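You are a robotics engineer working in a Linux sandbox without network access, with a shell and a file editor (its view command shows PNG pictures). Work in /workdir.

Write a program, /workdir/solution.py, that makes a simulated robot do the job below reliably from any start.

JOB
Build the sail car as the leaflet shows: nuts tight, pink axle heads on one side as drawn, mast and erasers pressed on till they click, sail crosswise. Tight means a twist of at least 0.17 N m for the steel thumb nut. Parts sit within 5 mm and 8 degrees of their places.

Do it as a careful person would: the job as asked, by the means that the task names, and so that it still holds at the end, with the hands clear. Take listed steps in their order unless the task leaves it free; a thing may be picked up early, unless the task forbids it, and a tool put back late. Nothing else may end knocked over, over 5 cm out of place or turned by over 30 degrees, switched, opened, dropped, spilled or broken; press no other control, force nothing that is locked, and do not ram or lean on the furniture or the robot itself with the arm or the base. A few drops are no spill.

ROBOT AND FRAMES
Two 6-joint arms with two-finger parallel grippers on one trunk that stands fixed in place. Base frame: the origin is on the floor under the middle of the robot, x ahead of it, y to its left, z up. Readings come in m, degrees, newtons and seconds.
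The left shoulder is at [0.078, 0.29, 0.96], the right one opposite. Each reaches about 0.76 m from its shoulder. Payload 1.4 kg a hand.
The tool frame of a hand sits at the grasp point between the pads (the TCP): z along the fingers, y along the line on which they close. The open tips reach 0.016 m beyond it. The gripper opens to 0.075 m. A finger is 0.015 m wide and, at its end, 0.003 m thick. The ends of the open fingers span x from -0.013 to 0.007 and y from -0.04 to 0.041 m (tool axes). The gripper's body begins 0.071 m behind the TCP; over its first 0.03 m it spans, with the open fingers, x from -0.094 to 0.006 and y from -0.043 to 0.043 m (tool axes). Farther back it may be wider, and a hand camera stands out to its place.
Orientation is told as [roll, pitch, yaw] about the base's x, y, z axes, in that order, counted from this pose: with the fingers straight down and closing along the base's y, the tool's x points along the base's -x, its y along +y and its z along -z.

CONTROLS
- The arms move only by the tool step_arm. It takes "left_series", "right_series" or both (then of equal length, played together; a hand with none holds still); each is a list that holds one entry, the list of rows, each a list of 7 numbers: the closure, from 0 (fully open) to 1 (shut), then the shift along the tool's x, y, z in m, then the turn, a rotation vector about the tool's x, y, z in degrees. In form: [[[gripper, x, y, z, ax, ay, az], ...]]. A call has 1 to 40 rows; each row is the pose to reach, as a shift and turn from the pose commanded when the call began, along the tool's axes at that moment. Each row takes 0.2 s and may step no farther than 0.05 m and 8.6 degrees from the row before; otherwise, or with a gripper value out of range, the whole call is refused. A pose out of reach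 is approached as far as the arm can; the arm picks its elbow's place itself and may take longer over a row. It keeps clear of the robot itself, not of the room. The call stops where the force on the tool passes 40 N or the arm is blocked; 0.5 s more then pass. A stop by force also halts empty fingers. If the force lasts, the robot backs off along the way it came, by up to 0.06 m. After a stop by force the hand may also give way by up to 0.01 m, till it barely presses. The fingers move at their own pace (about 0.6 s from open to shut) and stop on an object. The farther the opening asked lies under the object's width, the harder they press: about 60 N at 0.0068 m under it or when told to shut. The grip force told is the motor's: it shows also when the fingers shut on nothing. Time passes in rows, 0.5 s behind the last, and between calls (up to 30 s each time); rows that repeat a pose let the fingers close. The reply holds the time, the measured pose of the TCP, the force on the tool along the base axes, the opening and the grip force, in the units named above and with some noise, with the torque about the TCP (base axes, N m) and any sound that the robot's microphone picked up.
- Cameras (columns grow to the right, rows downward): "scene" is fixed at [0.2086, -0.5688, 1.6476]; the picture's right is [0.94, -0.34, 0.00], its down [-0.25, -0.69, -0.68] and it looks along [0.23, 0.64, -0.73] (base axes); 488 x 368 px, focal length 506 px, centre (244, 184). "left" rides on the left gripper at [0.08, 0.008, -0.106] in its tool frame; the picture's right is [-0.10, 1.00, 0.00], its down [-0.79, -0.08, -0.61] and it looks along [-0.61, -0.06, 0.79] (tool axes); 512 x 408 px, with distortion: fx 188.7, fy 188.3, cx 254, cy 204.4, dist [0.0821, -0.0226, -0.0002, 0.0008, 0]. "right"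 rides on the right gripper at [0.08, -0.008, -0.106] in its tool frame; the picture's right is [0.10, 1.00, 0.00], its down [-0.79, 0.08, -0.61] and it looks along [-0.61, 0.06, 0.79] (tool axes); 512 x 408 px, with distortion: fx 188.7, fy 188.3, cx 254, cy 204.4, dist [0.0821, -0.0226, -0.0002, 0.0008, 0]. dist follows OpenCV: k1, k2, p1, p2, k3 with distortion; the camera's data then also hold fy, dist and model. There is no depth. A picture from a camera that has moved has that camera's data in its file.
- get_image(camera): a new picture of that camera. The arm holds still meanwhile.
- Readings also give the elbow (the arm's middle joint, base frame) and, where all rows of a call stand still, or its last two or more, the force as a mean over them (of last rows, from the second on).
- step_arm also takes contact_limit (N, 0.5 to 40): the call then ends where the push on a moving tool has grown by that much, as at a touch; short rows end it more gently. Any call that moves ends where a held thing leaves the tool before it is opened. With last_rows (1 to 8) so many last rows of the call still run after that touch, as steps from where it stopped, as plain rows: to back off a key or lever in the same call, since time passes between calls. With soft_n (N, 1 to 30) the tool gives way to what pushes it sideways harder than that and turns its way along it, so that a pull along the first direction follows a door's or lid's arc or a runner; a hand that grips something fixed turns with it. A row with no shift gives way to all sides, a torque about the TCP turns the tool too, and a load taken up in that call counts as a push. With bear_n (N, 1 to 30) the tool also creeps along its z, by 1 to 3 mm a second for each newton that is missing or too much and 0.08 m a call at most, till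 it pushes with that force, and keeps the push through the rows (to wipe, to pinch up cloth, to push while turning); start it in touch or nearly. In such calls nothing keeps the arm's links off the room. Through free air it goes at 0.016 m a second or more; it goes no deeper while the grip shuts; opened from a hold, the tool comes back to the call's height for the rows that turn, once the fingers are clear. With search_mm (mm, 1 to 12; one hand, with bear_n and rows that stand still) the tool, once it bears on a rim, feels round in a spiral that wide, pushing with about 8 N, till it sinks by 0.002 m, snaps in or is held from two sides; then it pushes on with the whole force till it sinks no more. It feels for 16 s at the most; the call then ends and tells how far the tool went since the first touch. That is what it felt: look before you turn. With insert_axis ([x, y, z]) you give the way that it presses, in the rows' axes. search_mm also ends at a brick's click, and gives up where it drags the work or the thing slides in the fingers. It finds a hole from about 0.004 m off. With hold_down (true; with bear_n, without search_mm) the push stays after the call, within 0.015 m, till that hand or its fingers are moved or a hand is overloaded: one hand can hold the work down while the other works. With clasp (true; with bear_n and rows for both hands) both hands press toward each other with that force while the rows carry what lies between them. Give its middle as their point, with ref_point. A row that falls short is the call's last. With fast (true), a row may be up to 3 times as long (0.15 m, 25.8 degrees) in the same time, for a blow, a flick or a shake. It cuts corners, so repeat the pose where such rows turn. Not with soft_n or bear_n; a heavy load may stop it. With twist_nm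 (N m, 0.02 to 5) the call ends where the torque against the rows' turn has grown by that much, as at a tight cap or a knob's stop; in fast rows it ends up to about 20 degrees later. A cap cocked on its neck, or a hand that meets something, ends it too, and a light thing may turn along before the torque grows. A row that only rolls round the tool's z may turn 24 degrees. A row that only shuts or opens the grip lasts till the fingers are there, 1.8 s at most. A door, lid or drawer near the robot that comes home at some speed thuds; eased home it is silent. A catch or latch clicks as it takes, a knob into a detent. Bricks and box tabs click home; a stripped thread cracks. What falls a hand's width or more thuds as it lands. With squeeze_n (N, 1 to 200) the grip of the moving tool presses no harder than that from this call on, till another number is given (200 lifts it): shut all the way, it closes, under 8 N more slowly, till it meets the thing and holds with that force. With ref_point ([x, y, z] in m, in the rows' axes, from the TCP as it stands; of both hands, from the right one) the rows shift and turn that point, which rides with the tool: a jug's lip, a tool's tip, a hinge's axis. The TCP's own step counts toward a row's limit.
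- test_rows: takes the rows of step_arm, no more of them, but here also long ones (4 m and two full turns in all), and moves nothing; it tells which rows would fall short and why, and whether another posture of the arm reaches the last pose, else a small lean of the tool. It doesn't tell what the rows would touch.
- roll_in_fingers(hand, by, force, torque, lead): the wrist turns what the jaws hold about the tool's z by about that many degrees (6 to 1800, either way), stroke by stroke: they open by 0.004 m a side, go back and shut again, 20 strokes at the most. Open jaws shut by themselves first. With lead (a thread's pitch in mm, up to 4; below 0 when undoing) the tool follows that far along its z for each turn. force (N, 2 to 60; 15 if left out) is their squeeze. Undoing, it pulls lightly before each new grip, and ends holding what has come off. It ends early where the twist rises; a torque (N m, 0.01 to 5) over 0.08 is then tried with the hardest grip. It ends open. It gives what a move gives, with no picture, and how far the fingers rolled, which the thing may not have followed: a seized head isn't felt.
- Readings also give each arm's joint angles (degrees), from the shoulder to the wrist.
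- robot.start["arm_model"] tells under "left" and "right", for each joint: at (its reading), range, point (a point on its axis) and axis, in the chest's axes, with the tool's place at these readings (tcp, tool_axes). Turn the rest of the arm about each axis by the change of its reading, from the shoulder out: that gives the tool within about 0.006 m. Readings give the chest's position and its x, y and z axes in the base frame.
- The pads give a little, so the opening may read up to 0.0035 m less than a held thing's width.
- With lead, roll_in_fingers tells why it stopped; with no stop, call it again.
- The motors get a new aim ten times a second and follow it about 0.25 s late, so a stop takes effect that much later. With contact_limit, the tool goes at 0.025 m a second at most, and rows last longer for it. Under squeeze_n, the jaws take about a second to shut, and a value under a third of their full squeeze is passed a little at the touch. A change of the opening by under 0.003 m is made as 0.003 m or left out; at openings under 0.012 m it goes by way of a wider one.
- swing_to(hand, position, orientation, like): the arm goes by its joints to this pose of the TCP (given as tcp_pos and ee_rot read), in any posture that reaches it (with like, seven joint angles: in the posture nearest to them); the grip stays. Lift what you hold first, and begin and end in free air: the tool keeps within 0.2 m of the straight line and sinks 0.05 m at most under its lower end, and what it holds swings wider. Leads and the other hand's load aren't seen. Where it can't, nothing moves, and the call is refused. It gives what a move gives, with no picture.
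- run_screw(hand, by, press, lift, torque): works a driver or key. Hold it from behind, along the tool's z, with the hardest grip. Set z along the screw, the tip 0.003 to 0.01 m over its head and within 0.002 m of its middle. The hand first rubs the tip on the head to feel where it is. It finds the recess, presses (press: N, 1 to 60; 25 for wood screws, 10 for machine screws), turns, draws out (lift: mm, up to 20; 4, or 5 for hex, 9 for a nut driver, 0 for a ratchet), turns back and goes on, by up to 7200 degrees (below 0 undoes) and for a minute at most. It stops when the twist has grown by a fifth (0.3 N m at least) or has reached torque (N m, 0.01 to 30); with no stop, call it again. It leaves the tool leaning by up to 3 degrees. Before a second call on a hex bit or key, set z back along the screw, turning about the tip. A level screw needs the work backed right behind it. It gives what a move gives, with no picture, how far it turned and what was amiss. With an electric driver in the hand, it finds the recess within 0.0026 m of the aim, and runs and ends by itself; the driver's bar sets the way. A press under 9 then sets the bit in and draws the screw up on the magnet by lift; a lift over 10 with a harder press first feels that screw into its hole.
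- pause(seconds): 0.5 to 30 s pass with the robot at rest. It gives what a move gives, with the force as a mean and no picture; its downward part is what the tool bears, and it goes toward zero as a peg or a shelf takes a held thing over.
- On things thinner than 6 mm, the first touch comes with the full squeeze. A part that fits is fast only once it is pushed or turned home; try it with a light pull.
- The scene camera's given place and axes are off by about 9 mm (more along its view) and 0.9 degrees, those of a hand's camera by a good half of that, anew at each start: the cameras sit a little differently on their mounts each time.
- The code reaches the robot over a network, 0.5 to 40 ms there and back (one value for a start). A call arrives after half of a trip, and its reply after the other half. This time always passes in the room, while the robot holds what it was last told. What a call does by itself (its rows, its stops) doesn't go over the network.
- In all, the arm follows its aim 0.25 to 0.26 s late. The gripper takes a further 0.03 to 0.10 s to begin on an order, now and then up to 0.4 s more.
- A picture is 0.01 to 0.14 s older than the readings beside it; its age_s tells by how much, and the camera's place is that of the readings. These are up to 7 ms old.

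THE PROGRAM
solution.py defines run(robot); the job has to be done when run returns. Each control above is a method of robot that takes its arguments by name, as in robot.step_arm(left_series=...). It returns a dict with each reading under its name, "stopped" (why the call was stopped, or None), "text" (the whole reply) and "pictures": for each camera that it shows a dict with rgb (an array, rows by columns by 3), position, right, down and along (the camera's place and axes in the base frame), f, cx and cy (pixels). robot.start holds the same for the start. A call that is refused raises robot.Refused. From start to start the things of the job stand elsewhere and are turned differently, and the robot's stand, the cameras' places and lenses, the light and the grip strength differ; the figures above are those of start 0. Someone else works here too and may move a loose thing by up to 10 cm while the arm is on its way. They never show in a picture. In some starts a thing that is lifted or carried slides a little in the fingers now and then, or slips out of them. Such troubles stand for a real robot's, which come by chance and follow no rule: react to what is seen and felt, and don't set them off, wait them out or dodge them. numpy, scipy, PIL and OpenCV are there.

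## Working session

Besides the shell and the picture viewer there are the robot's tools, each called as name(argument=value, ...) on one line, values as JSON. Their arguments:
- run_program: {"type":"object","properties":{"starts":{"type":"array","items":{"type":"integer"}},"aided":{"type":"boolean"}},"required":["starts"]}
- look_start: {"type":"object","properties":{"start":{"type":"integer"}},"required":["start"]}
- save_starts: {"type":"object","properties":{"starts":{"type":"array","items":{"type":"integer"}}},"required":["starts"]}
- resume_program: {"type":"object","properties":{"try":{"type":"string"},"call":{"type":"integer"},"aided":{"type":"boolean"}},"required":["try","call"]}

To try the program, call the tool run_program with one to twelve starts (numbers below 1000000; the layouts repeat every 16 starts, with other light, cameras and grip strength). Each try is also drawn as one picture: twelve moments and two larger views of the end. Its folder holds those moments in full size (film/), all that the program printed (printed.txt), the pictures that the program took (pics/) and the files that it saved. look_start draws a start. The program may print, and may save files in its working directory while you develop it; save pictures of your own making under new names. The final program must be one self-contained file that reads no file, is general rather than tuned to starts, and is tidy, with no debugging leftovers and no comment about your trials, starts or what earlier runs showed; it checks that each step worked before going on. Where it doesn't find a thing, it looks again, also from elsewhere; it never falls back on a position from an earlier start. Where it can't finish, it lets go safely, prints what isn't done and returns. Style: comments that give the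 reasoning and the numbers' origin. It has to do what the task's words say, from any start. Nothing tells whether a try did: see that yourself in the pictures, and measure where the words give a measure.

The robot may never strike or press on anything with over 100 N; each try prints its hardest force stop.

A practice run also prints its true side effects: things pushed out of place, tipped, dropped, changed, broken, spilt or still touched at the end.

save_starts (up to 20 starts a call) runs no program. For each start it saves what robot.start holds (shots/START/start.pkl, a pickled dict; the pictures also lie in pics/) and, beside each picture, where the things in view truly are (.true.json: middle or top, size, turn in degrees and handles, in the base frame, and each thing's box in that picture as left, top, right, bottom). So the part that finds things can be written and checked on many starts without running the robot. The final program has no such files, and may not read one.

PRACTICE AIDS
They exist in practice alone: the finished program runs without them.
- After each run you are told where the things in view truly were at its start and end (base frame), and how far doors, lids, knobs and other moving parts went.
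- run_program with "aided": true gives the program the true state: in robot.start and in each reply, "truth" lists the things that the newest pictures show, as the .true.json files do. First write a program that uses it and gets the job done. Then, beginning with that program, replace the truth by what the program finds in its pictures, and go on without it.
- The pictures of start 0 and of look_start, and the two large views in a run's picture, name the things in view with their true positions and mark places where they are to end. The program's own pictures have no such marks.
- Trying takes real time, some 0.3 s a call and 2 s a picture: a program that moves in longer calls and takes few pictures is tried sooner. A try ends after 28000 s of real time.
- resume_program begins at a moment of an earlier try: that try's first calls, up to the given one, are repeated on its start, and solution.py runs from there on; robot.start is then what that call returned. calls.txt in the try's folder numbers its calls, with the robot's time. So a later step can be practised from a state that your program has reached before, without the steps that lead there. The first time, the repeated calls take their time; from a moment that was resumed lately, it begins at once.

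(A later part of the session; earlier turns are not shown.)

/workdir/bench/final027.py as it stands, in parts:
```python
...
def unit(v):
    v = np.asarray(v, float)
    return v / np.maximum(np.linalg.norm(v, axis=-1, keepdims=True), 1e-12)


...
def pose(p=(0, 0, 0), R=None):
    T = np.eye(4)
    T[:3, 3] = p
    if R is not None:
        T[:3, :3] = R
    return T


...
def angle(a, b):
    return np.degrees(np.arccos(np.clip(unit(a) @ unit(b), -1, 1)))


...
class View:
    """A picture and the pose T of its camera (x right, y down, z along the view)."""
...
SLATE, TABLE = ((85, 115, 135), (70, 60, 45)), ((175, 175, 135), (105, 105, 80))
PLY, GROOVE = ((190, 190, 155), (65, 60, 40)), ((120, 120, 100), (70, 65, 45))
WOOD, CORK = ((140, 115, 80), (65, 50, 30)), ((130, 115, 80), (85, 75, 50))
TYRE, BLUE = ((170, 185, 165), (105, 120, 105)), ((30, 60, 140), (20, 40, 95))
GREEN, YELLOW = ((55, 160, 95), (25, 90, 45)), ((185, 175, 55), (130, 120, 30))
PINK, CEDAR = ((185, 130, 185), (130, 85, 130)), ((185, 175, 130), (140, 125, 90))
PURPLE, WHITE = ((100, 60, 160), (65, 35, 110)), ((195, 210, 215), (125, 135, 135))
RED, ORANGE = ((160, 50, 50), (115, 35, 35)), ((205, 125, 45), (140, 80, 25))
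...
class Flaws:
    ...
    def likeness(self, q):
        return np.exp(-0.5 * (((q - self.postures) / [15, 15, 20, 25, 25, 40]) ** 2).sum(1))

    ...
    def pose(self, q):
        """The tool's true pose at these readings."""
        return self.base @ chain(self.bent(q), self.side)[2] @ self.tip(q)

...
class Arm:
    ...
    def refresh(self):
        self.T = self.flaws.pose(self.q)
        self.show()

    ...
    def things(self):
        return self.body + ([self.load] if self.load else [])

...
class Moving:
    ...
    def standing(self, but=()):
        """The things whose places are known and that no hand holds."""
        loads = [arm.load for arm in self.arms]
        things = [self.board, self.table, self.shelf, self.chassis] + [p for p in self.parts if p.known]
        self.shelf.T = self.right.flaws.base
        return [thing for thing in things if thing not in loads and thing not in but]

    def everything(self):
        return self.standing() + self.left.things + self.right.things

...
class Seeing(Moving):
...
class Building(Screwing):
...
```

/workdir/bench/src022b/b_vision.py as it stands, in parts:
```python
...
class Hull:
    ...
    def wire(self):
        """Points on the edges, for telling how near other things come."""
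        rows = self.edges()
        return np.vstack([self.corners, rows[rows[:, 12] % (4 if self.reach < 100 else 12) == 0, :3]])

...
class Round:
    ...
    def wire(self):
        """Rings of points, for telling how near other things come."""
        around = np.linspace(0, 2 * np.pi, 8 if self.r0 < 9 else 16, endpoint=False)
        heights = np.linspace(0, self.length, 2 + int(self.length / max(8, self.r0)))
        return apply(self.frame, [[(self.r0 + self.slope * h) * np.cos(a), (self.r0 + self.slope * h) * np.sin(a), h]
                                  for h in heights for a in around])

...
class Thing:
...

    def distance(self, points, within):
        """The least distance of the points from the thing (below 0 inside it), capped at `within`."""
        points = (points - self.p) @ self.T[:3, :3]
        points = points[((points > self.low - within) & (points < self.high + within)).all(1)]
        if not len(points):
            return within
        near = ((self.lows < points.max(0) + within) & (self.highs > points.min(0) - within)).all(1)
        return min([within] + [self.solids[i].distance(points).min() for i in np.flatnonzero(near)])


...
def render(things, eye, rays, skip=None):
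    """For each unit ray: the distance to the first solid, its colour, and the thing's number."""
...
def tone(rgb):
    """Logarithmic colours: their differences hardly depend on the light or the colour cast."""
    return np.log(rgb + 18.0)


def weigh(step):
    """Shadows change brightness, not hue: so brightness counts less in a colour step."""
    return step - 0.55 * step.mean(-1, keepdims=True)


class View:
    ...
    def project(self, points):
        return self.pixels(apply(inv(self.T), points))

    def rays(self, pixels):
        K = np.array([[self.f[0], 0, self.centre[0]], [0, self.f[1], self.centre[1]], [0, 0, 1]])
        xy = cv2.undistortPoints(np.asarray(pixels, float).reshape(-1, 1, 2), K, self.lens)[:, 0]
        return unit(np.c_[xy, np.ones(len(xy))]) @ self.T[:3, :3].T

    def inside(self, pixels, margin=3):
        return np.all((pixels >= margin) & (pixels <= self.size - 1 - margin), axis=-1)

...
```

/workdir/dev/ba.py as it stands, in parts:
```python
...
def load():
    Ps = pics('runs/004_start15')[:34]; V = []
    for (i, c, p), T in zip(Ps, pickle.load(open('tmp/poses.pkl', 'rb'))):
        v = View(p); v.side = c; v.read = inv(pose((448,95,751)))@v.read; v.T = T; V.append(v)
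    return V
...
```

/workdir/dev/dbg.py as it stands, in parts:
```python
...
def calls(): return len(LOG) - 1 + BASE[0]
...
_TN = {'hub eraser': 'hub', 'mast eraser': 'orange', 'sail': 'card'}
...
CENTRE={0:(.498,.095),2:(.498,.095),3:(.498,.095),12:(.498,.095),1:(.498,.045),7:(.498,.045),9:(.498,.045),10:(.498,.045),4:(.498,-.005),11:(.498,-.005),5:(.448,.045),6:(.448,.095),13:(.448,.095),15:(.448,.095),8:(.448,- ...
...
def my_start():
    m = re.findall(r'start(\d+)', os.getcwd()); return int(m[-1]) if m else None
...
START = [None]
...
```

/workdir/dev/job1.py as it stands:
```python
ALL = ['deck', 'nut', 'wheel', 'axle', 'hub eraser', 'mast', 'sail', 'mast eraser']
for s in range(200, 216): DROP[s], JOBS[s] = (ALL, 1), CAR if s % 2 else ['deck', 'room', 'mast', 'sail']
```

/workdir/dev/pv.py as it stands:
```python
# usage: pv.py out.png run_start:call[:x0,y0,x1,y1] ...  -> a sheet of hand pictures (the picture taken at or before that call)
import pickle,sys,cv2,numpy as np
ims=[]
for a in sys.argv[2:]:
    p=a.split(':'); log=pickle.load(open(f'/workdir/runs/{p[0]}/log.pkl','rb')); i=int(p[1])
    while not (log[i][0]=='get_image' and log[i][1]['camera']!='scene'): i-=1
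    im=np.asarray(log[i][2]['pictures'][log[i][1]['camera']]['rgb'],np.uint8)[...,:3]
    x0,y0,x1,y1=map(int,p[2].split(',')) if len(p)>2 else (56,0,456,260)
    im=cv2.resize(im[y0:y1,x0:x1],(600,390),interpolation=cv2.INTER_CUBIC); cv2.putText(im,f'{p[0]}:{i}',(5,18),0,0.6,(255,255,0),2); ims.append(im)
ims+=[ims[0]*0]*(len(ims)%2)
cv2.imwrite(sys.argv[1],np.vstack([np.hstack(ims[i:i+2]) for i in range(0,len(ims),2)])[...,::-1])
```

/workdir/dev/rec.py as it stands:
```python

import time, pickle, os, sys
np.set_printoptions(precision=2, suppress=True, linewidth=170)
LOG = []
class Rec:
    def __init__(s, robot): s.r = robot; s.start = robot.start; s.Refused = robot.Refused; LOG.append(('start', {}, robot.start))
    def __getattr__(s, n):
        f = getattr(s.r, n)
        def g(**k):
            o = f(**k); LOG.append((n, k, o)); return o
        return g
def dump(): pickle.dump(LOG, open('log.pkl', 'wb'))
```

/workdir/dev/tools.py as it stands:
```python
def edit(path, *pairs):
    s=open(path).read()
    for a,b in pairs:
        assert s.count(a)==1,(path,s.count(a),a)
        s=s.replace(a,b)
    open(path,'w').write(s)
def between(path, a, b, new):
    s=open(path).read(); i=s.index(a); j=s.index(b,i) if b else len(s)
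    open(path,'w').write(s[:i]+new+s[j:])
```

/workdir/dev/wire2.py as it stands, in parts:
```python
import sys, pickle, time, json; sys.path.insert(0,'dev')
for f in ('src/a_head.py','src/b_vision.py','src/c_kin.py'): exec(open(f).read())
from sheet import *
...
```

```bash
cd /workdir; cat >> dev/drops.py <<'EOF'
# Saves each hunt for a dropped part, for offline work on the finder.
HUNTS = []
_hunt0 = Seeing.hunt
def _hunt(self, view, part):
    if getattr(part, 'dropped', False):
        i = max(i for i, l in enumerate(LOG) if l[0] == 'get_image' and l[1]['camera'] == view.arm.name)
        ts = [((np.array(u['centre']) - np.r_[CENTRE[my_start() % 16], .751]) * 1000, u.get('yaw'), u.get('tilt')) for u in LOG[i][2].get('truth', []) if _TN.get(part.name, part.name) in u['name']]
        HUNTS.append(pickle.dumps(dict(call=calls(), part=self.parts.index(part), arm=view.arm.name, T=view.T, picture=LOG[i][2]['pictures'][view.arm.name], truth=ts,
            chassis=self.chassis.T, parts=[{k: getattr(p, k) for k in _PART} for p in self.parts],
            arms=[dict({k: getattr(a, k, None) for k in _ARM + ('gap',)}, flaws=dict(a.flaws.__dict__), load=self.parts.index(a.load) if a.load else None) for a in self.arms])))
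        with open('hunts.pkl', 'wb') as f: pickle.dump((START[0], HUNTS), f)
    return _hunt0(self, view, part)
Seeing.hunt = _hunt
EOF
cat src/[a-i]_*.py dev/rec.py dev/dbg.py dev/full.py dev/drops.py dev/job1.py > bench/sol028.py
cat > dev/rerun.py <<'EOF'
"""Replays a run with the program that made it (in /tmp/rp/<run>). usage: rerun.py sol run..."""
import sys, os, pickle
sol, runs = sys.argv[1], sys.argv[2:]
for run in runs:
    log = pickle.load(open('/workdir/runs/%s/log.pkl' % run, 'rb'))
    os.makedirs('/tmp/rp/' + run, exist_ok=True); os.chdir('/tmp/rp/' + run)
    G = {'__name__': 'sol'}; exec(compile(open('/workdir/' + sol).read(), sol, 'exec'), G); G['SAVE'] = False; G['dump'] = lambda: None
    class End(BaseException): pass
    class R:
        class Refused(Exception): pass
        start = log[0][2]; i = 0
        def __getattr__(s, n):
            def f(**k):
                s.i += 1
                if s.i >= len(log) or log[s.i][0] != n: raise End()
                return log[s.i][2]
            return f
    r = R()
    try: G['run'](r)
    except End: print(run, 'diverged at', r.i, 'of', len(log), flush=True)
    print(run, r.i, len(log), flush=True)
EOF
cat dev/resume.txt; export OMP_NUM_THREADS=1
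(timeout 550 python dev/rerun.py bench/sol028.py 028_start200 028_start201 028_start204 > /tmp/r1.txt 2>&1 &  timeout 550 python dev/rerun.py bench/sol028.py 028_start202 028_start203 028_start206 > /tmp/r2.txt 2>&1; wait); grep -h 028_ /tmp/r1.txt /tmp/r2.txt; ls -la /tmp/rp/028*/hunts.pkl
```

```text
runs/015_start24/cp_in.pkl
028_start200 134 135
028_start202 256 257
-rw-r--r-- 1 agent agent 10491155 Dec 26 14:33 /tmp/rp/028_start200/hunts.pkl
-rw-r--r-- 1 agent agent 70668027 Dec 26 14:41 /tmp/rp/028_start201/hunts.pkl
-rw-r--r-- 1 agent agent 45626535 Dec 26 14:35 /tmp/rp/028_start202/hunts.pkl
-rw-r--r-- 1 agent agent 61528693 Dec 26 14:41 /tmp/rp/028_start203/hunts.pkl
```

```bash
cd /workdir; export OMP_NUM_THREADS=1; (timeout 900 python dev/rerun.py bench/sol028.py 028_start204 028_start206 > /tmp/r1.txt 2>&1 &) 
cat > dev/hl.py <<'EOF'
exec(open('/workdir/dev/lib.py').read())
def hunts(path):
    start, hs = pickle.load(open(path, 'rb'))
    return start, [pickle.loads(h) for h in hs]
def setup(start, st):
    class R:
        class Refused(Exception): pass
    R.start = start
    c = Building(R()); c.chassis.T = st['chassis']
    for p, d in zip(c.parts, st['parts']): p.__dict__.update(d)
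    for a, d in zip(c.arms, st['arms']):
        d = dict(d); a.flaws.__dict__.update(d.pop('flaws')); n = d.pop('load'); a.__dict__.update(d)
        a.load = None if n is None else c.parts[n]; a.refresh()
    v = View(st['picture']); v.T = st['T']; v.arm = c.left if st['arm'] == 'left' else c.right
    return c, v, c.parts[st['part']]
def true_of(c, st):
    """The true thing of that name that no known part accounts for."""
    ts = [t for t in st['truth'] if not any(p.known and np.linalg.norm(p.centre - t[0]) < 12 for p in c.parts if p is not c.parts[st['part']])]
    return ts[0] if ts else None
EOF
cat > /tmp/a.py <<'EOF'
exec(open('/workdir/dev/hl.py').read())
for s in (200,201,202,203):
    start, hs = hunts(f'/tmp/rp/028_start{s}/hunts.pkl'); out=[]
    for i,st in enumerate(hs):
        c,v,p=setup(start,st); t=true_of(c,st)
        out.append('%d:%s#%d %s' % (i,p.name[:6],st['call'], '-' if t is None else '%s t%s d%.0f'%(np.round(t[0]).astype(int), t[2], np.linalg.norm(t[0]-v.T[:3,3]))))
    print(s,' | '.join(o for o in out if not o.endswith('-')).replace('  ',' '))
EOF
timeout 300 python /tmp/a.py
```

```text
200 0:deck#34 [-106 -247  12] t0 d250 | 1:deck#36 [-106 -247  12] t0 d161 | 2:mast e#74 [85 83 8] t90 d288 | 3:mast e#76 [85 83 8] t90 d162 | 4:mast#112 [ 12 -141  7] t92 d205 | 5:mast#115 [ 12 -141  7] t92 d338 | 6:mast#118 [ 12 -141  7] t92 d255 | 7:mast#120 [ 12 -141  7] t92 d163 | 8:mast#124 [ 12 -141  7] t92 d275 | 9:mast#126 [ 12 -141  7] t92 d164 | 10:mast#130 [ 12 -141  7] t92 d267 | 11:mast#132 [ 12 -141  7] t92 d160
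201 0:deck#33 [ -59 -183  25] t55 d213 | 1:deck#35 [ -59 -183  25] t55 d265 | 2:deck#37 [ -59 -183  25] t55 d232 | 3:deck#39 [ -59 -183  25] t55 d267 | 4:deck#41 [ -59 -183  25] t55 d229 | 5:deck#43 [ -59 -183  25] t55 d140 | 6:deck#45 [ -56 -184  26] t60 d110 | 7:deck#48 [ -56 -184  26] t60 d386 | 8:deck#50 [ -56 -184  26] t60 d419 | 9:deck#52 [ -56 -184  26] t60 d371 | 10:deck#54 [ -56 -184  26] t60 d371 | 11:deck#56 [ -56 -184  26] t60 d443 | 12:deck#58 [ -56 -184  26] t60 d438 | 13:deck#61 [ -56 -184  26] t60 d210 | 14:deck#63 [ -56 -184  26] t60 d266 | 15:deck#65 [ -56 -184  26] t60 d201 | 16:deck#67 [ -56 -184  26] t60 d222 | 17:deck#69 [ -56 -184  26] t60 d139 | 18:deck#71 [ -56 -184  26] t60 d219 | 19:deck#73 [ -56 -184  26] t60 d110 | 20:deck#76 [ -56 -184  26] t60 d357 | 21:deck#78 [ -56 -184  26] t60 d409 | 22:deck#80 [ -56 -184  26] t60 d380 | 23:deck#82 [ -56 -184  26] t60 d368 | 24:deck#84 [ -56 -184  26] t60 d439 | 25:deck#86 [ -56 -184  26] t60 d587 | 26:mast e#141 [110 -89  8] t90 d227 | 27:wheel#178 [87 75 26] t90 d277 | 28:wheel#180 [87 75 26] t90 d162 | 29:wheel#228 [ -1 158 12] t176 d213 | 30:wheel#230 [ -1 158 12] t176 d280 | 31:wheel#232 [ -1 158 12] t176 d161 | 32:wheel#235 [ -1 158 12] t176 d410 | 33:wheel#238 [ -1 158 12] t176 d161 | 34:wheel#240 [ -1 158 12] t176 d217 | 35:wheel#243 [ -1 158 12] t176 d422 | 36:wheel#246 [ -1 158 12] t176 d256 | 37:wheel#248 [ -1 158 12] t176 d162 | 38:wheel#251 [ -1 158 12] t176 d373 | 39:wheel#254 [ -1 158 12] t176 d163 | 40:wheel#256 [ -1 158 12] t176 d319 | 41:wheel#258 [ -1 158 12] t176 d160 | 42:wheel#260 [ -1 158 12] t176 d283 | 43:wheel#262 [ -1 158 12] t176 d160 | 44:wheel#265 [ -1 158 12] t176 d590 | 45:wheel#267 [ -1 158 12] t176 d542 | 46:wheel#269 [ -1 158 12] t176 d407 | 47:wheel#272 [ -1 158 12] t176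 d226 | 48:wheel#274 [ -1 158 12] t176 d313 | 49:wheel#277 [ -1 158 12] t176 d385 | 50:wheel#280 [ -1 158 12] t176 d147 | 52:wheel#286 [ -1 158 12] t176 d249 | 53:wheel#289 [ -1 158 12] t176 d368 | 54:wheel#292 [ -1 158 12] t176 d317 | 55:wheel#294 [ -1 158 12] t176 d132 | 56:wheel#298 [ -1 158 12] t176 d245
202 0:deck#37 [ -91 -246  12] t0 d265 | 1:deck#39 [ -91 -246  12] t0 d151 | 2:deck#41 [ -91 -246  12] t0 d212 | 3:deck#43 [ -91 -246  12] t0 d276 | 4:deck#45 [ -91 -246  12] t0 d152 | 5:deck#47 [ -91 -246  12] t0 d233 | 6:deck#49 [ -91 -246  12] t0 d153 | 7:deck#51 [ -91 -246  12] t0 d132 | 8:deck#53 [ -91 -246  12] t0 d192 | 9:deck#56 [ -91 -246  12] t0 d410 | 10:deck#58 [ -91 -246  12] t0 d409 | 11:deck#60 [ -91 -246  12] t0 d398 | 12:deck#62 [ -91 -246  12] t0 d412 | 13:deck#64 [ -91 -246  12] t0 d489 | 14:deck#66 [ -91 -246  12] t0 d504 | 15:deck#69 [ -91 -246  12] t0 d272 | 16:deck#71 [ -91 -246  12] t0 d153 | 17:mast e#155 [41 82 8] t90 d280 | 18:mast e#157 [41 82 8] t90 d160 | 19:mast#189 [107 -64 25] t75 d200 | 20:mast#191 [107 -64 25] t75 d284 | 21:mast#194 [107 -64 25] t75 d281 | 22:mast#196 [107 -64 25] t75 d355 | 23:mast#199 [107 -64 25] t75 d247 | 24:mast#201 [107 -64 25] t75 d395 | 25:mast#203 [107 -64 25] t75 d324 | 26:mast#206 [107 -64 25] t75 d143 | 27:mast#208 [107 -64 25] t75 d371 | 28:mast#210 [107 -64 25] t75 d402 | 29:mast#212 [107 -64 25] t75 d500 | 30:mast#215 [107 -64 25] t75 d447 | 31:mast#218 [107 -64 25] t75 d500 | 32:mast#221 [107 -64 25] t75 d247 | 33:mast#223 [107 -64 25] t75 d304 | 34:mast#226 [107 -64 25] t75 d288 | 35:mast#228 [107 -64 25] t75 d368 | 36:mast#231 [107 -64 25] t75 d270 | 37:mast#234 [107 -64 25] t75 d142 | 38:mast#237 [107 -64 25] t75 d445 | 39:mast#239 [107 -64 25] t75 d354 | 40:mast#242 [107 -64 25] t75 d141 | 41:mast#244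 [107 -64 25] t75 d385 | 42:mast#246 [107 -64 25] t75 d393 | 43:mast#248 [107 -64 25] t75 d556 | 44:mast#251 [107 -64 25] t75 d426 | 45:mast#254 [107 -64 25] t75 d495
203 0:deck#33 [ -80 -172  10] t4 d229 | 1:deck#35 [ -80 -172  10] t4 d320 | 2:deck#37 [ -80 -172  10] t4 d155 | 3:deck#39 [ -80 -172  10] t4 d174 | 4:deck#41 [ -80 -172  10] t4 d232 | 5:deck#43 [ -80 -172  10] t4 d258 | 6:deck#45 [ -80 -172  10] t4 d155 | 7:deck#49 [ -80 -172  10] t4 d260 | 8:deck#51 [ -80 -172  10] t4 d153 | 9:deck#55 [ -80 -172  10] t4 d288 | 10:deck#57 [ -80 -172  10] t4 d154 | 11:deck#59 [ -80 -172  10] t4 d203 | 12:mast e#75 [ 22 -78  8] t90 d282 | 13:mast e#77 [ 22 -78  8] t90 d161 | 14:wheel#108 [52 55 23] t137 d240 | 15:wheel#110 [52 55 23] t137 d237 | 16:wheel#113 [52 55 23] t137 d314 | 17:wheel#115 [52 55 23] t137 d315 | 18:wheel#118 [52 55 23] t137 d307 | 19:wheel#120 [52 55 23] t137 d425 | 20:wheel#122 [52 55 23] t137 d305 | 21:wheel#125 [52 55 23] t137 d390 | 22:wheel#128 [52 55 23] t137 d392 | 23:wheel#131 [52 55 23] t137 d498 | 24:wheel#133 [52 55 23] t137 d321 | 25:wheel#135 [52 55 23] t137 d442 | 26:wheel#138 [52 55 23] t137 d222 | 27:wheel#140 [52 55 23] t137 d200 | 28:wheel#143 [52 55 23] t137 d325 | 29:wheel#145 [52 55 23] t137 d269 | 30:wheel#148 [52 55 23] t137 d210 | 31:wheel#150 [52 55 23] t137 d312 | 32:wheel#152 [52 55 23] t137 d392 | 33:wheel#154 [52 55 23] t137 d357 | 34:wheel#157 [52 55 23] t137 d410 | 35:wheel#160 [52 55 23] t137 d398 | 36:wheel#163 [52 55 23] t137 d519 | 37:wheel#165 [52 55 23] t137 d328 | 38:wheel#167 [52 55 23] t137 d473 | 39:wheel#184 [52 55 23] t137 d248 | 40:wheel#186 [52 55 23] t137 d248 | 41:wheel#218 [52 55 23] t137 d485 | 42:wheel#220 [52 55 23] t137 d335 | 43:wheel#255 [52 55 23] t137 d285 | 44:wheel#257 [52 55 23] t137 d363 | 45:wheel#259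 [52 55 23] t137 d415 | 46:wheel#261 [52 55 23] t137 d324 | 47:wheel#264 [52 55 23] t137 d240 | 48:wheel#266 [52 55 23] t137 d283 | 49:wheel#269 [52 55 23] t137 d237 | 50:wheel#272 [52 55 23] t137 d200 | 51:wheel#275 [52 55 23] t137 d429 | 52:wheel#277 [52 55 23] t137 d349 | 53:wheel#279 [52 55 23] t137 d460 | 54:wheel#281 [52 55 23] t137 d349 | 55:wheel#283 [52 55 23] t137 d315 | 56:wheel#286 [52 55 23] t137 d332
```

```bash
cd /workdir; timeout 100 python dev/pv.py tmp/a.png 028_start201:33 028_start201:230 028_start202:191 028_start203:108 028_start203:37 028_start200:118
```

```text
(no output)
```

View /workdir/tmp/a.png

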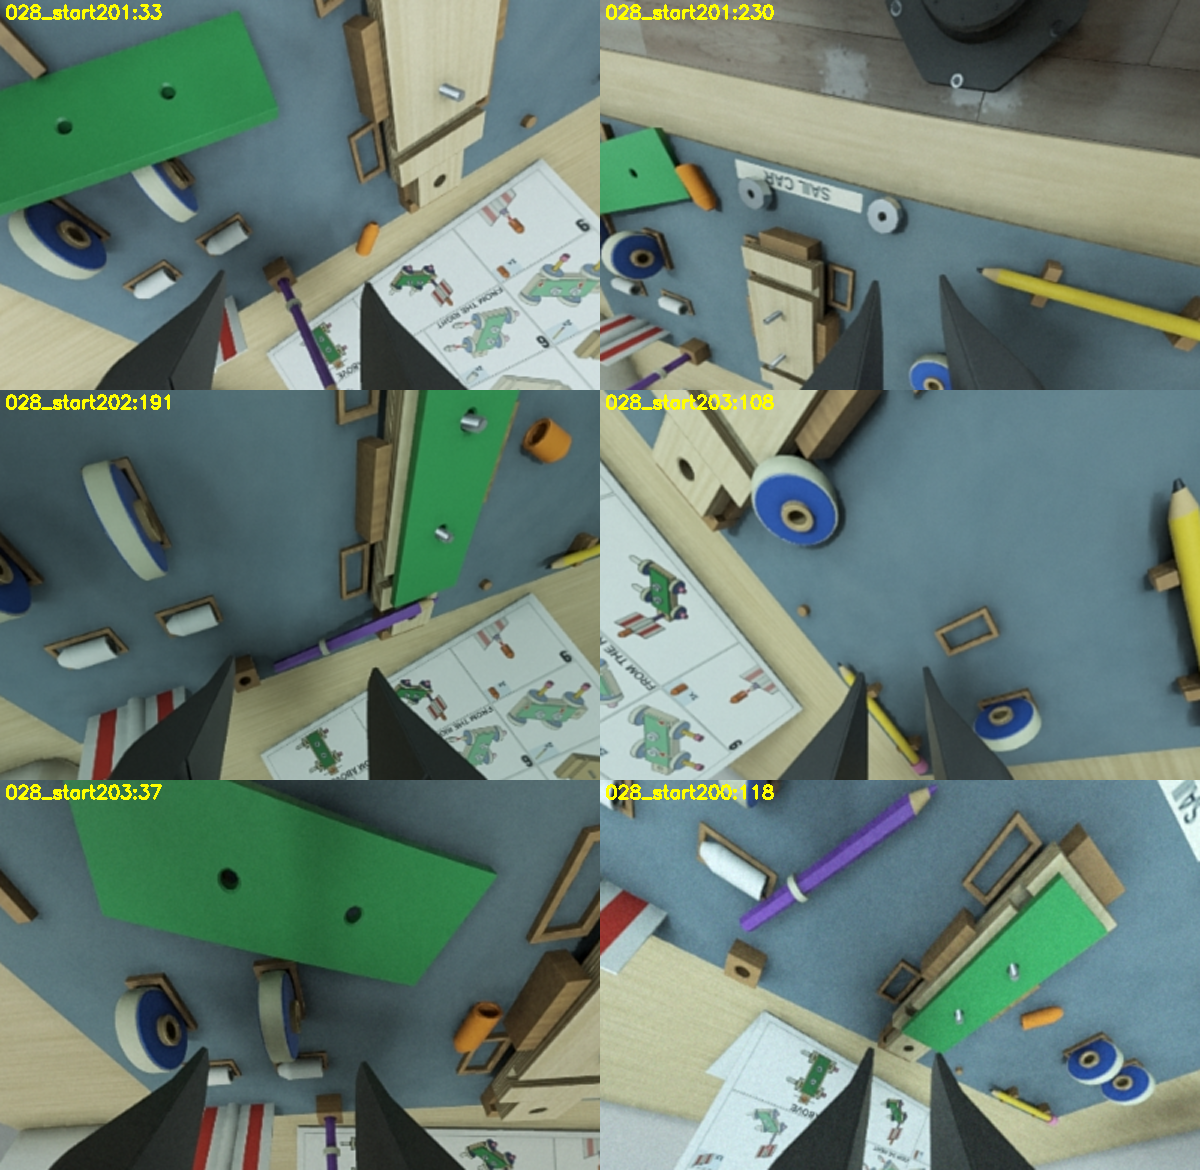

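```bash
cd /workdir; cp -r src bench/src027; cat > /tmp/e.py <<'EOF'
import sys; sys.path.insert(0,'dev')
from tools import *
edit('src/b_vision.py',
('''    def distance(self, points, within):
        """The least distance of the points from the thing''', '''    def skin(self, random, count=400):
        """Points spread evenly over the outside, their normals, and the numbers of their solids."""
        hulls = [ConvexHull(solid.wire()) for solid in self.solids]
        faces = np.vstack([hull.points[hull.simplices] for hull in hulls])
        areas = np.linalg.norm(np.cross(faces[:, 1] - faces[:, 0], faces[:, 2] - faces[:, 0]), axis=1).cumsum()
        i = np.searchsorted(areas, (np.arange(count) + 0.5) / count * areas[-1])
        points = np.einsum('pk,pkj->pj', random.dirichlet([1, 1, 1], count), faces[i])
        owners = np.repeat(np.arange(len(hulls)), [len(hull.simplices) for hull in hulls])[i]
        bare = np.all([(solid.distance(points) > 0) | (owners == n) for n, solid in enumerate(self.solids)], 0)
        return points[bare], np.vstack([hull.equations[:, :3] for hull in hulls])[i][bare], owners[bare]

    def distance(self, points, within):
        """The least distance of the points from the thing'''))
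s=open('src/b_vision.py').read()
s+='''

class Patches:
    """
    Finds a part in any pose, by the patches of a picture that have its colours where the other things would
    show different ones. One picture hardly tells how far away it is; but it has to rest on those things.
    """
    CELL, SPAN = 2.0, np.array([230, 420])      # the grid of the things' heights, and how far it reaches

    def __init__(self, view, part, standing, hands):
        self.view, self.part, self.eye, self.random = view, part, view.T[:3, 3], np.random.default_rng(0)
        self.points, self.normals, self.owners = part.skin(self.random)
        self.points = self.points - part.middle
        px = np.mgrid[:view.size[1]:2, :view.size[0]:2][::-1].transpose(1, 2, 0)
        self.rays = view.rays(px)
        self.far, behind, _ = render(standing + hands, self.eye, self.rays)
        found = tone(cv2.GaussianBlur(view.rgb, (0, 0), 1)[::2, ::2].reshape(-1, 3)) - view.arm.cast
        paints = [tone(behind)] + [tone(np.array(solid.paint)).mean(0) for solid in part.solids]
        misfits = np.array([(weigh(found - paint) ** 2).sum(1) for paint in paints])
        self.likeness = np.clip((np.minimum(misfits[0], 0.3) - misfits[1:]) / 0.08, -0.7, 1)
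        self.likeness *= (np.abs(self.eye + np.minimum(self.far, 1e4)[:, None] * self.rays)[:, :2] < self.SPAN).all(1)
        self.shape, top = px.shape[:2], 1e5 * Z
        grid = np.dstack(np.broadcast_arrays(*np.ix_(*[np.arange(-span, span + 1, self.CELL) for span in self.SPAN]), 0.0))
        down = unit(grid.reshape(-1, 3) - top)
        heights = np.maximum(top[2] + render(standing, top, down)[0] * down[:, 2], -50).reshape(grid.shape[:2])
        self.lows, self.highs = cv2.erode(heights, np.ones((3, 3))), cv2.dilate(heights, np.ones((3, 3)))

    def scores(self, centres, turns):
        """How much of the patches the part covers in each pose; less if it floats, is sunk or lies higher than need be."""
        points = self.points @ turns.swapaxes(1, 2) + centres[:, None]
        sight, px = self.eye - points, np.rint(self.view.project(points) / 2).astype(int)
        far, at = np.linalg.norm(sight, axis=2), np.ravel_multi_index((px[..., 1], px[..., 0]), self.shape, 'clip')
        areas = np.maximum((self.normals @ turns.swapaxes(1, 2) * sight).sum(2), 0) / far ** 3
        cover = (areas * self.likeness[self.owners, at] * self.view.inside(2 * px, 0) * (far < self.far[at] + 3)).sum(1)
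        i, j = np.clip(np.rint((points[..., :2] + self.SPAN) / self.CELL).astype(int), 0, np.array(self.lows.shape) - 1).transpose(2, 0, 1)
        sunk = np.clip(self.lows[i, j] - points[..., 2], 0, 6).mean(1)
        gap = np.maximum((points[..., 2] - self.highs[i, j]).min(1) - 1, 0)
        return cover * np.exp(-np.sign(cover) * (sunk + gap / 30 + centres[:, 2] / 300))

    def poses(self):
        """Puts the part on the patches in many random ways, improves the best step by step, and yields them best first."""
        random, part, count = self.random, self.part, 3000
        solid = cv2.erode(self.likeness[self.owners[::8]].mean(0).reshape(self.shape), np.ones((2, 2))).ravel()
        seeds = np.flatnonzero(cv2.erode(self.likeness.max(0).reshape(self.shape), np.ones((2, 2))).ravel() > 0.7)
        if len(seeds) < 12:
            return
        rests = Rotation.from_matrix([rest[:3, :3] for rest in part.rests])[random.integers(len(part.rests), size=count)]
        tilts = Rotation.from_rotvec(random.normal(size=(count, 3)) * random.choice([0.1, 0.3, 1], (count, 1)))
        turns = (Rotation.from_rotvec(np.outer(random.uniform(0, 2 * np.pi, count), Z)) * tilts * rests).as_matrix()
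        points = self.points @ turns.swapaxes(1, 2)
        seeds = random.choice(seeds, count)
        point = points[np.arange(count), (self.likeness[self.owners][:, seeds] + random.random((len(self.owners), count))).argmax(0)]
        height = point[:, 2] - points[..., 2].min(1) + random.exponential(6, count)
        centres = self.eye + self.rays[seeds] * ((height - self.eye[2]) / np.minimum(self.rays[seeds, 2], -0.1))[:, None] - point
        best = np.argsort(-self.scores(centres, turns))[:20]
        centres, turns = centres[best], turns[best]
        for size in np.geomspace(1, 0.12, 16):
            # Each step changes only some of the numbers, for few ways lead uphill with a long, thin part.
            steps = size * random.normal(size=(len(centres), 40, 7)) * (random.random((len(centres), 40, 7)) < 0.4)
            steps[:, 0] = 0
            moved = centres[:, None] + 0.5 * steps[..., :3] * (part.high - part.low + 20) / 2 @ turns.swapaxes(1, 2)
            moved += 15 * steps[..., 6:] * unit(moved - self.eye)
            swung = Rotation.from_rotvec(0.3 * steps[..., 3:6].reshape(-1, 3)).as_matrix() @ np.repeat(turns, 40, 0)
            scores = self.scores(moved.reshape(-1, 3), swung).reshape(-1, 40)
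            best = scores.argmax(1) + 40 * np.arange(len(scores))
            centres, turns, scores = moved.reshape(-1, 3)[best], swung[best], scores.max(1)
        for i in np.argsort(-scores):
            yield scores[i], pose(centres[i] - turns[i] @ part.middle, turns[i])
'''
open('src/b_vision.py','w').write(s)
EOF
python /tmp/e.py
cat > /tmp/b.py <<'EOF'
exec(open('/workdir/dev/hl.py').read())
for a in sys.argv[1:]:
    s, idx = a.split(':'); start, hs = hunts(f'/tmp/rp/028_start{s}/hunts.pkl')
    for i in map(int, idx.split(',')):
        st = hs[i]; c,v,p = setup(start, st); t = true_of(c, st); t0=time.time()
        P = Patches(v, p, c.standing([c.shelf]), c.left.things + c.right.things); t1=time.time()
        ps = list(P.poses()); out=''
        for sc, T in ps[:4]:
            p.T = T; out += ' | %.4f %s t%.0f' % (sc, np.round(p.centre - t[0]).astype(int), angle(p.axis, Z))
        print(s, i, p.name, 't', t[2], '%.1f+%.1fs' % (t1-t0, time.time()-t1), out.replace('  ',' '))
EOF
export OMP_NUM_THREADS=1; timeout 500 python /tmp/b.py 200:4,6,7 201:0,1,5,29,36 202:0,1,19,20,26 203:0,2,14,15
```

```text
200 4 mast t 92 0.2+1.0s  | 0.0000 [17 86 25] t89 | 0.0000 [ 220 -180  69] t14 | 0.0000 [1784 -529 749] t91 | 0.0000 [1128 1674 524] t159
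200 6 mast t 92 0.2+1.0s  | 0.0011 [-1 -2 7] t85 | 0.0011 [-2 -1 8] t84 | 0.0011 [-2 -2 7] t83 | 0.0009 [-8 -2 24] t71
200 7 mast t 92 0.2+1.0s  | 0.0026 [-1 -2 5] t85 | 0.0025 [ 1 -2 3] t94 | 0.0025 [ 1 -1 -1] t91 | 0.0024 [ 0 -2 3] t96
201 0 deck t 55 0.1+1.0s  | 0.0033 [-7 32 94] t71 | 0.0024 [ 0 0 -1] t53 | 0.0023 [ 1 12 10] t26 | 0.0022 [-3 1 4] t16
201 1 deck t 55 0.1+1.0s  | 0.0017 [-1 -2 3] t49 | 0.0017 [ 3 0 -6] t28 | 0.0017 [-7 -8 9] t31 | 0.0017 [-5 2 8] t28
201 5 deck t 55 0.1+1.0s  | 1.0234 [-16 -17 70] t73 | 0.3726 [-22 -67 59] t68 | 0.3360 [ 20 -55 61] t100 | 0.1353 [-21  5 63] t56
201 29 wheel t 176 0.1+0.5s  | 0.0006 [4 2 6] t31 | 0.0006 [ 1 -2 9] t136 | 0.0005 [-3 -2 6] t30 | 0.0001 [ 30 183  4] t146
201 36 wheel t 176 0.1+0.5s  | 0.0002 [ 81 202 12] t101 | 0.0002 [ 80 195 12] t103 | 0.0002 [ 88 204 12] t106 | 0.0002 [ 79 196 13] t92
202 0 deck t 0 0.1+1.1s  | 0.0006 [-2 18 -1] t5 | 0.0006 [ 2 16 -2] t11 | 0.0006 [2 8 2] t20 | 0.0006 [-1 13 2] t8
202 1 deck t 0 0.1+1.1s  | 0.3361 [ 41 -30 79] t100 | 0.1291 [ 38 28 121] t99 | 0.0850 [-7 26 77] t62 | 0.0338 [ 23 -44 76] t90
202 19 mast t 75 0.1+1.0s  | 0.0011 [ -99 -126  55] t18 | 0.0003 [-25 90  8] t94 | 0.0003 [ -98 -182  64] t45 | 0.0001 [-28 54 10] t69
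202 20 mast t 75 0.2+1.0s  | 0.0005 [-19 -6 21] t100 | 0.0000 [ -72 -283  47] t38 | 0.0000 [ 61 -242  72] t57 | 0.0000 [ -42 -319  44] t35
202 26 mast t 75 0.2+1.0s  | 1.2771 [-79 89 60] t159 | 0.9639 [-69 79 57] t31 | 0.1777 [-70 86 58] t146 | 0.1099 [-69 72 61] t139
203 0 deck t 4 0.1+1.1s  | 0.0002 [-91 -18 29] t67 | 0.0001 [-91 -14 47] t67 | 0.0000 [298 21 98] t98 | 0.0000 [322 15 59] t17
203 2 deck t 4 0.2+1.1s  | 0.1566 [-39 -8 69] t109 | 0.0252 [-81  4 58] t99 | 0.0158 [-41 62 75] t56 | 0.0043 [-75 -13 60] t86
203 14 wheel t 137 0.1+0.5s  | 0.0007 [ 1 -1 -2] t133 | 0.0006 [-3 1 4] t145 | 0.0006 [4 0 2] t131 | 0.0006 [ 3 -1 2] t127
203 15 wheel t 137 0.2+0.5s  | 0.0005 [-1 5 7] t162 | 0.0005 [1 1 4] t34 | 0.0005 [ 4  5 -10] t9 | 0.0005 [1 6 0] t13
```

```bash
cd /workdir; cat > /tmp/c.py <<'EOF'
exec(open('/workdir/dev/hl.py').read())
ims=[]
for a in sys.argv[1:]:
    s, idx = a.split(':'); start, hs = hunts(f'/tmp/rp/028_start{s}/hunts.pkl')
    for i in map(int, idx.split(',')):
        st = hs[i]; c,v,p = setup(start, st)
        P = Patches(v, p, c.standing([c.shelf]), c.left.things + c.right.things)
        k = np.bincount(P.owners).argmax()
        L = np.dstack([P.likeness[k].reshape(P.shape)]*2+[P.likeness.max(0).reshape(P.shape)])
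        ims.append(np.vstack([v.rgb[::2, ::2], 128+127*L]).astype(np.uint8)); print(v.arm.cast)
cv2.imwrite('tmp/a.png', np.hstack(ims)[..., ::-1])
EOF
export OMP_NUM_THREADS=1; timeout 500 python /tmp/c.py 200:4 201:29 202:0,20 203:0
```

```text
[ 0.05  0.02 -0.02]
[ 0.09  0.06 -0.03]
[-0.21 -0.12 -0.32]
[-0.17 -0.19 -0.29]
[-0.19 -0.12 -0.35]
```

View /workdir/tmp/a.png

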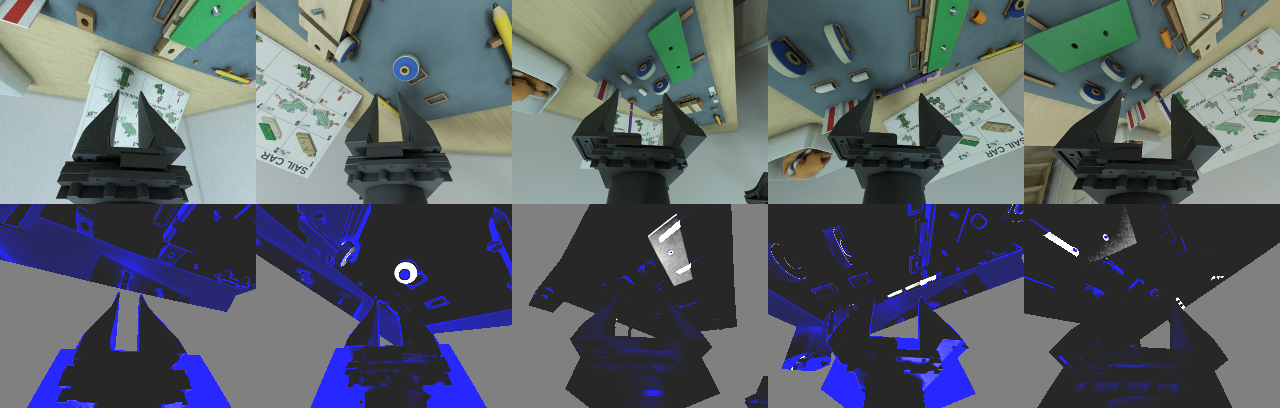

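```bash
cd /workdir; cat > /tmp/e.py <<'EOF'
import sys; sys.path.insert(0,'dev')
from tools import *
edit('src/b_vision.py',
('''        self.far, behind, _ = render(standing + hands, self.eye, self.rays)
''','''        self.far, behind, owner = render(standing + hands, self.eye, self.rays)
'''),
('''        paints = [tone(behind)] + [tone(np.array(solid.paint)).mean(0) for solid in part.solids]
        misfits = np.array([(weigh(found - paint) ** 2).sum(1) for paint in paints])
        self.likeness = np.clip((np.minimum(misfits[0], 0.3) - misfits[1:]) / 0.08, -0.7, 1)
        self.likeness *= (np.abs(self.eye + np.minimum(self.far, 1e4)[:, None] * self.rays)[:, :2] < self.SPAN).all(1)
''','''        shades = np.array([np.linspace(*tone(np.array(solid.paint)), 3) for solid in part.solids])
        misfits = (weigh(found - shades[:, :, None]) ** 2).sum(3).min(1)
        self.likeness = np.clip((np.minimum((weigh(found - tone(behind)) ** 2).sum(1), 0.3) - misfits) / 0.06, -0.7, 1)
        spots = self.eye + np.minimum(self.far, 1e4)[:, None] * self.rays
        self.likeness *= (np.abs(spots[:, :2]) < self.SPAN).all(1) & (owner < len(standing))
'''),
('''/ far ** 3''','''/ far ** 3 * (far > 70)'''),
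('''        solid = cv2.erode(self.likeness[self.owners[::8]].mean(0).reshape(self.shape), np.ones((2, 2))).ravel()
        seeds = np.flatnonzero(cv2.erode(self.likeness.max(0).reshape(self.shape), np.ones((2, 2))).ravel() > 0.7)
        if len(seeds) < 12:
''','''        main = np.bincount(self.owners).argmax()
        seeds = np.flatnonzero(cv2.erode(self.likeness[main].reshape(self.shape), np.ones((2, 2))) > 0.7)
        if len(seeds) < 10:
'''),
('''point = points[np.arange(count), (self.likeness[self.owners][:, seeds] + random.random((len(self.owners), count))).argmax(0)]''',
 '''point = points[np.arange(count), random.choice(np.flatnonzero(self.owners == main), count)]'''),
('''[:20]
        centres, turns = centres[best], turns[best]
        for size in np.geomspace(1, 0.12, 16):
''','''[:40]
        centres, turns = centres[best], turns[best]
        for size, kept in zip(np.geomspace(1, 0.08, 32), np.geomspace(40, 8, 32).astype(int)):
'''),
('''            best = scores.argmax(1) + 40 * np.arange(len(scores))
            centres, turns, scores = moved.reshape(-1, 3)[best], swung[best], scores.max(1)
        for i in np.argsort(-scores):
            yield scores[i], pose(centres[i] - turns[i] @ part.middle, turns[i])
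''','''            best = (scores.argmax(1) + 40 * np.arange(len(scores)))[np.argsort(-scores.max(1))[:kept]]
            centres, turns, scores = moved.reshape(-1, 3)[best], swung[best], scores.ravel()[best]
        for score, centre, R in zip(scores, centres, turns):
            yield score, pose(centre - R @ part.middle, R)
'''))
EOF
python /tmp/e.py; sed -i "s/%.4f %s t%.0f' % (sc,/%.2f %s t%.0f' % (1000*sc,/" /tmp/b.py; export OMP_NUM_THREADS=1; timeout 500 python /tmp/b.py 200:4,6,7 201:0,1,5,29,36 202:0,1,19,20,26 203:0,2,14,15; ls -la /tmp/rp/028_start20[46]/hunts.pkl
```

```text
200 4 mast t 92 0.2+0.0s 
200 6 mast t 92 0.2+1.9s  | 1.32 [ 1 -1 2] t90 | 1.30 [ 0 -1 4] t90 | 1.29 [ 0 -2 3] t88 | 1.29 [-1 -1 6] t85
200 7 mast t 92 0.2+1.9s  | 3.13 [ 1 -1 0] t91 | 3.12 [ 1 -1 0] t91 | 3.04 [ 1 -1 0] t90 | 2.94 [ 0 -2 3] t95
201 0 deck t 55 0.2+2.1s  | 2.39 [-4 -1 10] t32 | 2.35 [-6 -2 9] t36 | 2.33 [ 1 15 11] t30 | 2.33 [ 0 12 11] t30
201 1 deck t 55 0.2+2.0s  | 1.81 [-1 3 3] t50 | 1.80 [0 4 5] t42 | 1.79 [0 1 4] t42 | 1.77 [-2 3 5] t43
201 5 deck t 55 0.2+2.1s  | 3.49 [ -5 -10  4] t49 | 3.36 [-6 -8 6] t45 | 3.35 [-3 -6 4] t55 | 3.34 [-6 -8 4] t44
201 29 wheel t 176 0.2+0.9s  | 0.84 [-2 -2 2] t173 | 0.81 [1 1 7] t148 | 0.79 [2 2 3] t162 | 0.77 [-1 1 0] t161
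201 36 wheel t 176 0.2+0.9s  | 0.49 [ 2 -5 8] t143 | 0.48 [-1 1 -1] t8 | 0.47 [2 1 1] t11 | 0.46 [-2 0 -1] t9
202 0 deck t 0 0.2+2.0s  | 1.84 [ 0 1 -4] t3 | 1.82 [ 0 1 -4] t5 | 1.81 [-1 1 -5] t1 | 1.81 [ 0 0 -3] t3
202 1 deck t 0 0.2+2.0s  | 2.26 [12 24 69] t70 | 2.22 [-3 7 79] t37 | 1.98 [ 0 22 65] t69 | 1.90 [ 4 4 75] t52
202 19 mast t 75 0.2+1.8s  | 1.99 [-8 -6 8] t80 | 1.99 [-7 -5 7] t77 | 1.95 [-2 -3 2] t75 | 1.95 [ 0 -1 1] t75
202 20 mast t 75 0.2+1.7s  | 0.86 [-2 -1 1] t79 | 0.85 [-9 -4 9] t86 | 0.84 [-3 -3 2] t80 | 0.84 [-11 -4 11] t89
202 26 mast t 75 0.2+1.8s  | 2.94 [-18 84  9] t110 | 2.76 [-21 84 11] t107 | 2.50 [ 3 -2 -1] t77 | 2.48 [-16 84 13] t99
203 0 deck t 4 0.2+2.0s  | 0.63 [-22 75  9] t12 | 0.60 [-26 73  2] t10 | 0.60 [-26 83 10] t24 | 0.59 [-25 69 19] t18
203 2 deck t 4 0.2+2.0s  | 1.19 [-18 21 40] t44 | 1.19 [ 5 12 2] t10 | 1.10 [ 7 14 2] t15 | 1.09 [-43 -11 15] t24
203 14 wheel t 137 0.2+0.9s  | 0.72 [ 2 -1 -3] t139 | 0.71 [ 1 -1 -1] t138 | 0.71 [ 1 -1 -2] t134 | 0.71 [ 1 -1 -1] t134
203 15 wheel t 137 0.2+0.9s  | 0.60 [ 0 1 -2] t157 | 0.59 [ 2 4 -4] t169 | 0.58 [ 1 -1 2] t157 | 0.53 [0 7 6] t16
-rw-r--r-- 1 agent agent  5297549 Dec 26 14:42 /tmp/rp/028_start204/hunts.pkl
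-rw-r--r-- 1 agent agent 30234863 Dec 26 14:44 /tmp/rp/028_start206/hunts.pkl
```

```bash
cd /workdir; cat > /tmp/d.py <<'EOF'
exec(open('/workdir/dev/hl.py').read())
for a in sys.argv[1:]:
    s, idx = a.split(':'); start, hs = hunts(f'/tmp/rp/028_start{s}/hunts.pkl')
    for i in map(int, idx.split(',')):
        st = hs[i]; c,v,p = setup(start, st); t = true_of(c, st)
        px = np.rint(v.project(t[0][None] + [[0,0,4]])[0]).astype(int); rgb = v.rgb[px[1]-2:px[1]+3, px[0]-2:px[0]+3].mean((0,1))
        f = tone(rgb) - v.arm.cast
        print(s, i, rgb.round(), 'cast', v.arm.cast, 'as', (np.exp(f)-18).round(), 'top %.2f slate %.2f' % ((weigh(f - tone(np.array(GREEN[0])))**2).sum(), (weigh(f - tone(np.array(SLATE[0])))**2).sum()))
EOF
export OMP_NUM_THREADS=1; timeout 500 python /tmp/d.py 200:0,1 201:0,1,5 202:0,1,3 203:0,1,2,3 204:0,1 206:0,1
```

```text
200 0 [ 57. 147.  92.] cast [-0.    0.09 -0.07] as [ 57. 132. 101.] top 0.03 slate 0.13
200 1 [ 52. 138.  85.] cast [-0.04  0.15 -0.11] as [ 55. 116.  97.] top 0.06 slate 0.10
201 0 [ 44. 131.  72.] cast [-0.01  0.04 -0.13] as [ 45. 125.  85.] top 0.02 slate 0.23
201 1 [ 42. 121.  69.] cast [0.16 0.13 0.03] as [ 33. 104.  66.] top 0.07 slate 0.34
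201 5 [ 38. 112.  63.] cast [-0.   -0.   -0.12] as [ 38. 112.  74.] top 0.05 slate 0.28
202 0 [ 49. 136.  79.] cast [-0.21 -0.12 -0.32] as [ 65. 157. 115.] top 0.02 slate 0.14
202 1 [ 74. 150. 105.] cast [-0.15 -0.08 -0.25] as [ 89. 164. 140.] top 0.11 slate 0.06
202 3 [ 61. 143.  91.] cast [-0.09 -0.04 -0.19] as [ 69. 149. 113.] top 0.04 slate 0.10
203 0 [ 57. 128.  81.] cast [-0.19 -0.12 -0.35] as [ 73. 146. 122.] top 0.07 slate 0.07
203 1 [ 52. 134.  77.] cast [ 0.03 -0.02 -0.13] as [ 50. 136.  91.] top 0.01 slate 0.21
203 2 [ 43. 112.  63.] cast [-0.23 -0.07 -0.41] as [ 59. 122. 103.] top 0.06 slate 0.08
203 3 [nan nan nan] cast [-0.13 -0.2  -0.31] as [nan nan nan] top nan slate nan
204 0 [ 70. 171. 107.] cast [ 0.15  0.2  -0.01] as [ 58. 136. 108.] top 0.03 slate 0.12
204 1 [ 64. 158.  96.] cast [0.19 0.3  0.08] as [ 50. 113.  87.] top 0.05 slate 0.14
206 0 [ 52. 130.  75.] cast [-0.17 -0.1  -0.37] as [ 65. 146. 117.] top 0.04 slate 0.10
206 1 [ 53. 129.  77.] cast [-0.13 -0.05 -0.31] as [ 64. 137. 111.] top 0.05 slate 0.09/tmp/d.py:6: RuntimeWarning: Mean of empty slice.
  px = np.rint(v.project(t[0][None] + [[0,0,4]])[0]).astype(int); rgb = v.rgb[px[1]-2:px[1]+3, px[0]-2:px[0]+3].mean((0,1))
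numpy/_core/_methods.py:136: RuntimeWarning: invalid value encountered in divide
  ret = um.true_divide(
```

```bash
cd /workdir; cat > /tmp/d.py <<'EOF'
exec(open('/workdir/dev/hl.py').read())
names='SLATE TABLE PLY WOOD CORK TYRE BLUE GREEN YELLOW PINK CEDAR PURPLE WHITE RED ORANGE'.split()
res={n:[] for n in names}
for s in (200,201,202,203,204,206):
    start, hs = hunts(f'/tmp/rp/028_start{s}/hunts.pkl')
    for st in hs[::2]:
        c,v,p = setup(start, st)
        if p.name=='deck': continue
        px = np.mgrid[:v.size[1]:2, :v.size[0]:2][::-1].transpose(1, 2, 0); things=c.everything()
        far, col, own = render(things, v.T[:3,3], v.rays(px)); found=tone(v.rgb[::2,::2].reshape(-1,3)); wanted=tone(col)
        for n in names:
            top, side = np.log(np.array(globals()[n], float)); u=(np.log(col)-side)/(top-side)
            m=((np.ptp(u,axis=1)<1e-4)&(u[:,0]>-0.1)&(u[:,0]<1.01)&(far<350)).reshape(px.shape[:2]).astype(np.uint8)
            m=cv2.erode(m,np.ones((3,3))).ravel()>0
            if m.sum()>15: res[n].append(np.r_[np.median((found-wanted)[m],0)-v.arm.cast, u[m,0].mean()])
for n in names:
    r=np.array(res[n])
    if len(r):
        b=r[:,:3].mean(1,keepdims=True); h=r[:,:3]-b
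        print('%-7s n%3d up %.1f bright %.2f+-%.2f hue'%(n,len(r),r[:,3].mean(),np.median(b),b.std()),np.median(h,0),'sd',1.5*np.median(np.abs(h-np.median(h,0)),0))
EOF
export OMP_NUM_THREADS=1; timeout 500 python /tmp/d.py
```

```text
SLATE   n 73 up 1.0 bright -0.00+-0.02 hue [-0.  0.  0.] sd [0.01 0.   0.  ]
TABLE   n 69 up 1.0 bright -0.01+-0.19 hue [-0.06 -0.03  0.09] sd [0.02 0.01 0.03]
PLY     n 54 up 0.7 bright 0.02+-0.15 hue [-0.07 -0.02  0.09] sd [0.01 0.01 0.02]
WOOD    n 72 up 0.6 bright 0.07+-0.13 hue [-0.11 -0.01  0.12] sd [0.02 0.01 0.03]
CORK    n 11 up 0.7 bright -0.12+-0.31 hue [-0.12 -0.01  0.14] sd [0.03 0.01 0.02]
TYRE    n 42 up 0.8 bright 0.09+-0.11 hue [-0.04 -0.02  0.07] sd [0.01 0.01 0.01]
BLUE    n 36 up 0.0 bright 0.20+-0.14 hue [ 0.05  0.03 -0.06] sd [0.04 0.01 0.05]
GREEN   n 24 up 0.9 bright 0.07+-0.08 hue [ 0.02 -0.06  0.04] sd [0.04 0.05 0.01]
YELLOW  n 31 up 0.8 bright 0.10+-0.13 hue [-0.1  -0.06  0.15] sd [0.04 0.03 0.06]
PINK    n 17 up 0.8 bright 0.01+-0.12 hue [-0.03  0.03 -0.01] sd [0.03 0.02 0.01]
CEDAR   n  8 up 0.5 bright 0.08+-0.12 hue [-0.07 -0.    0.08] sd [0.01 0.01 0.01]
PURPLE  n 13 up 0.0 bright 0.22+-0.08 hue [-0.08  0.13 -0.05] sd [0.01 0.01 0.02]
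WHITE   n 45 up 0.6 bright 0.02+-0.13 hue [-0.05  0.    0.05] sd [0.02 0.01 0.02]
RED     n 25 up -0.0 bright 0.14+-0.13 hue [-0.05  0.03  0.02] sd [0.03 0.02 0.02]
ORANGE  n 15 up 0.8 bright 0.16+-0.09 hue [-0.14  0.    0.14] sd [0.01 0.02 0.02]
```

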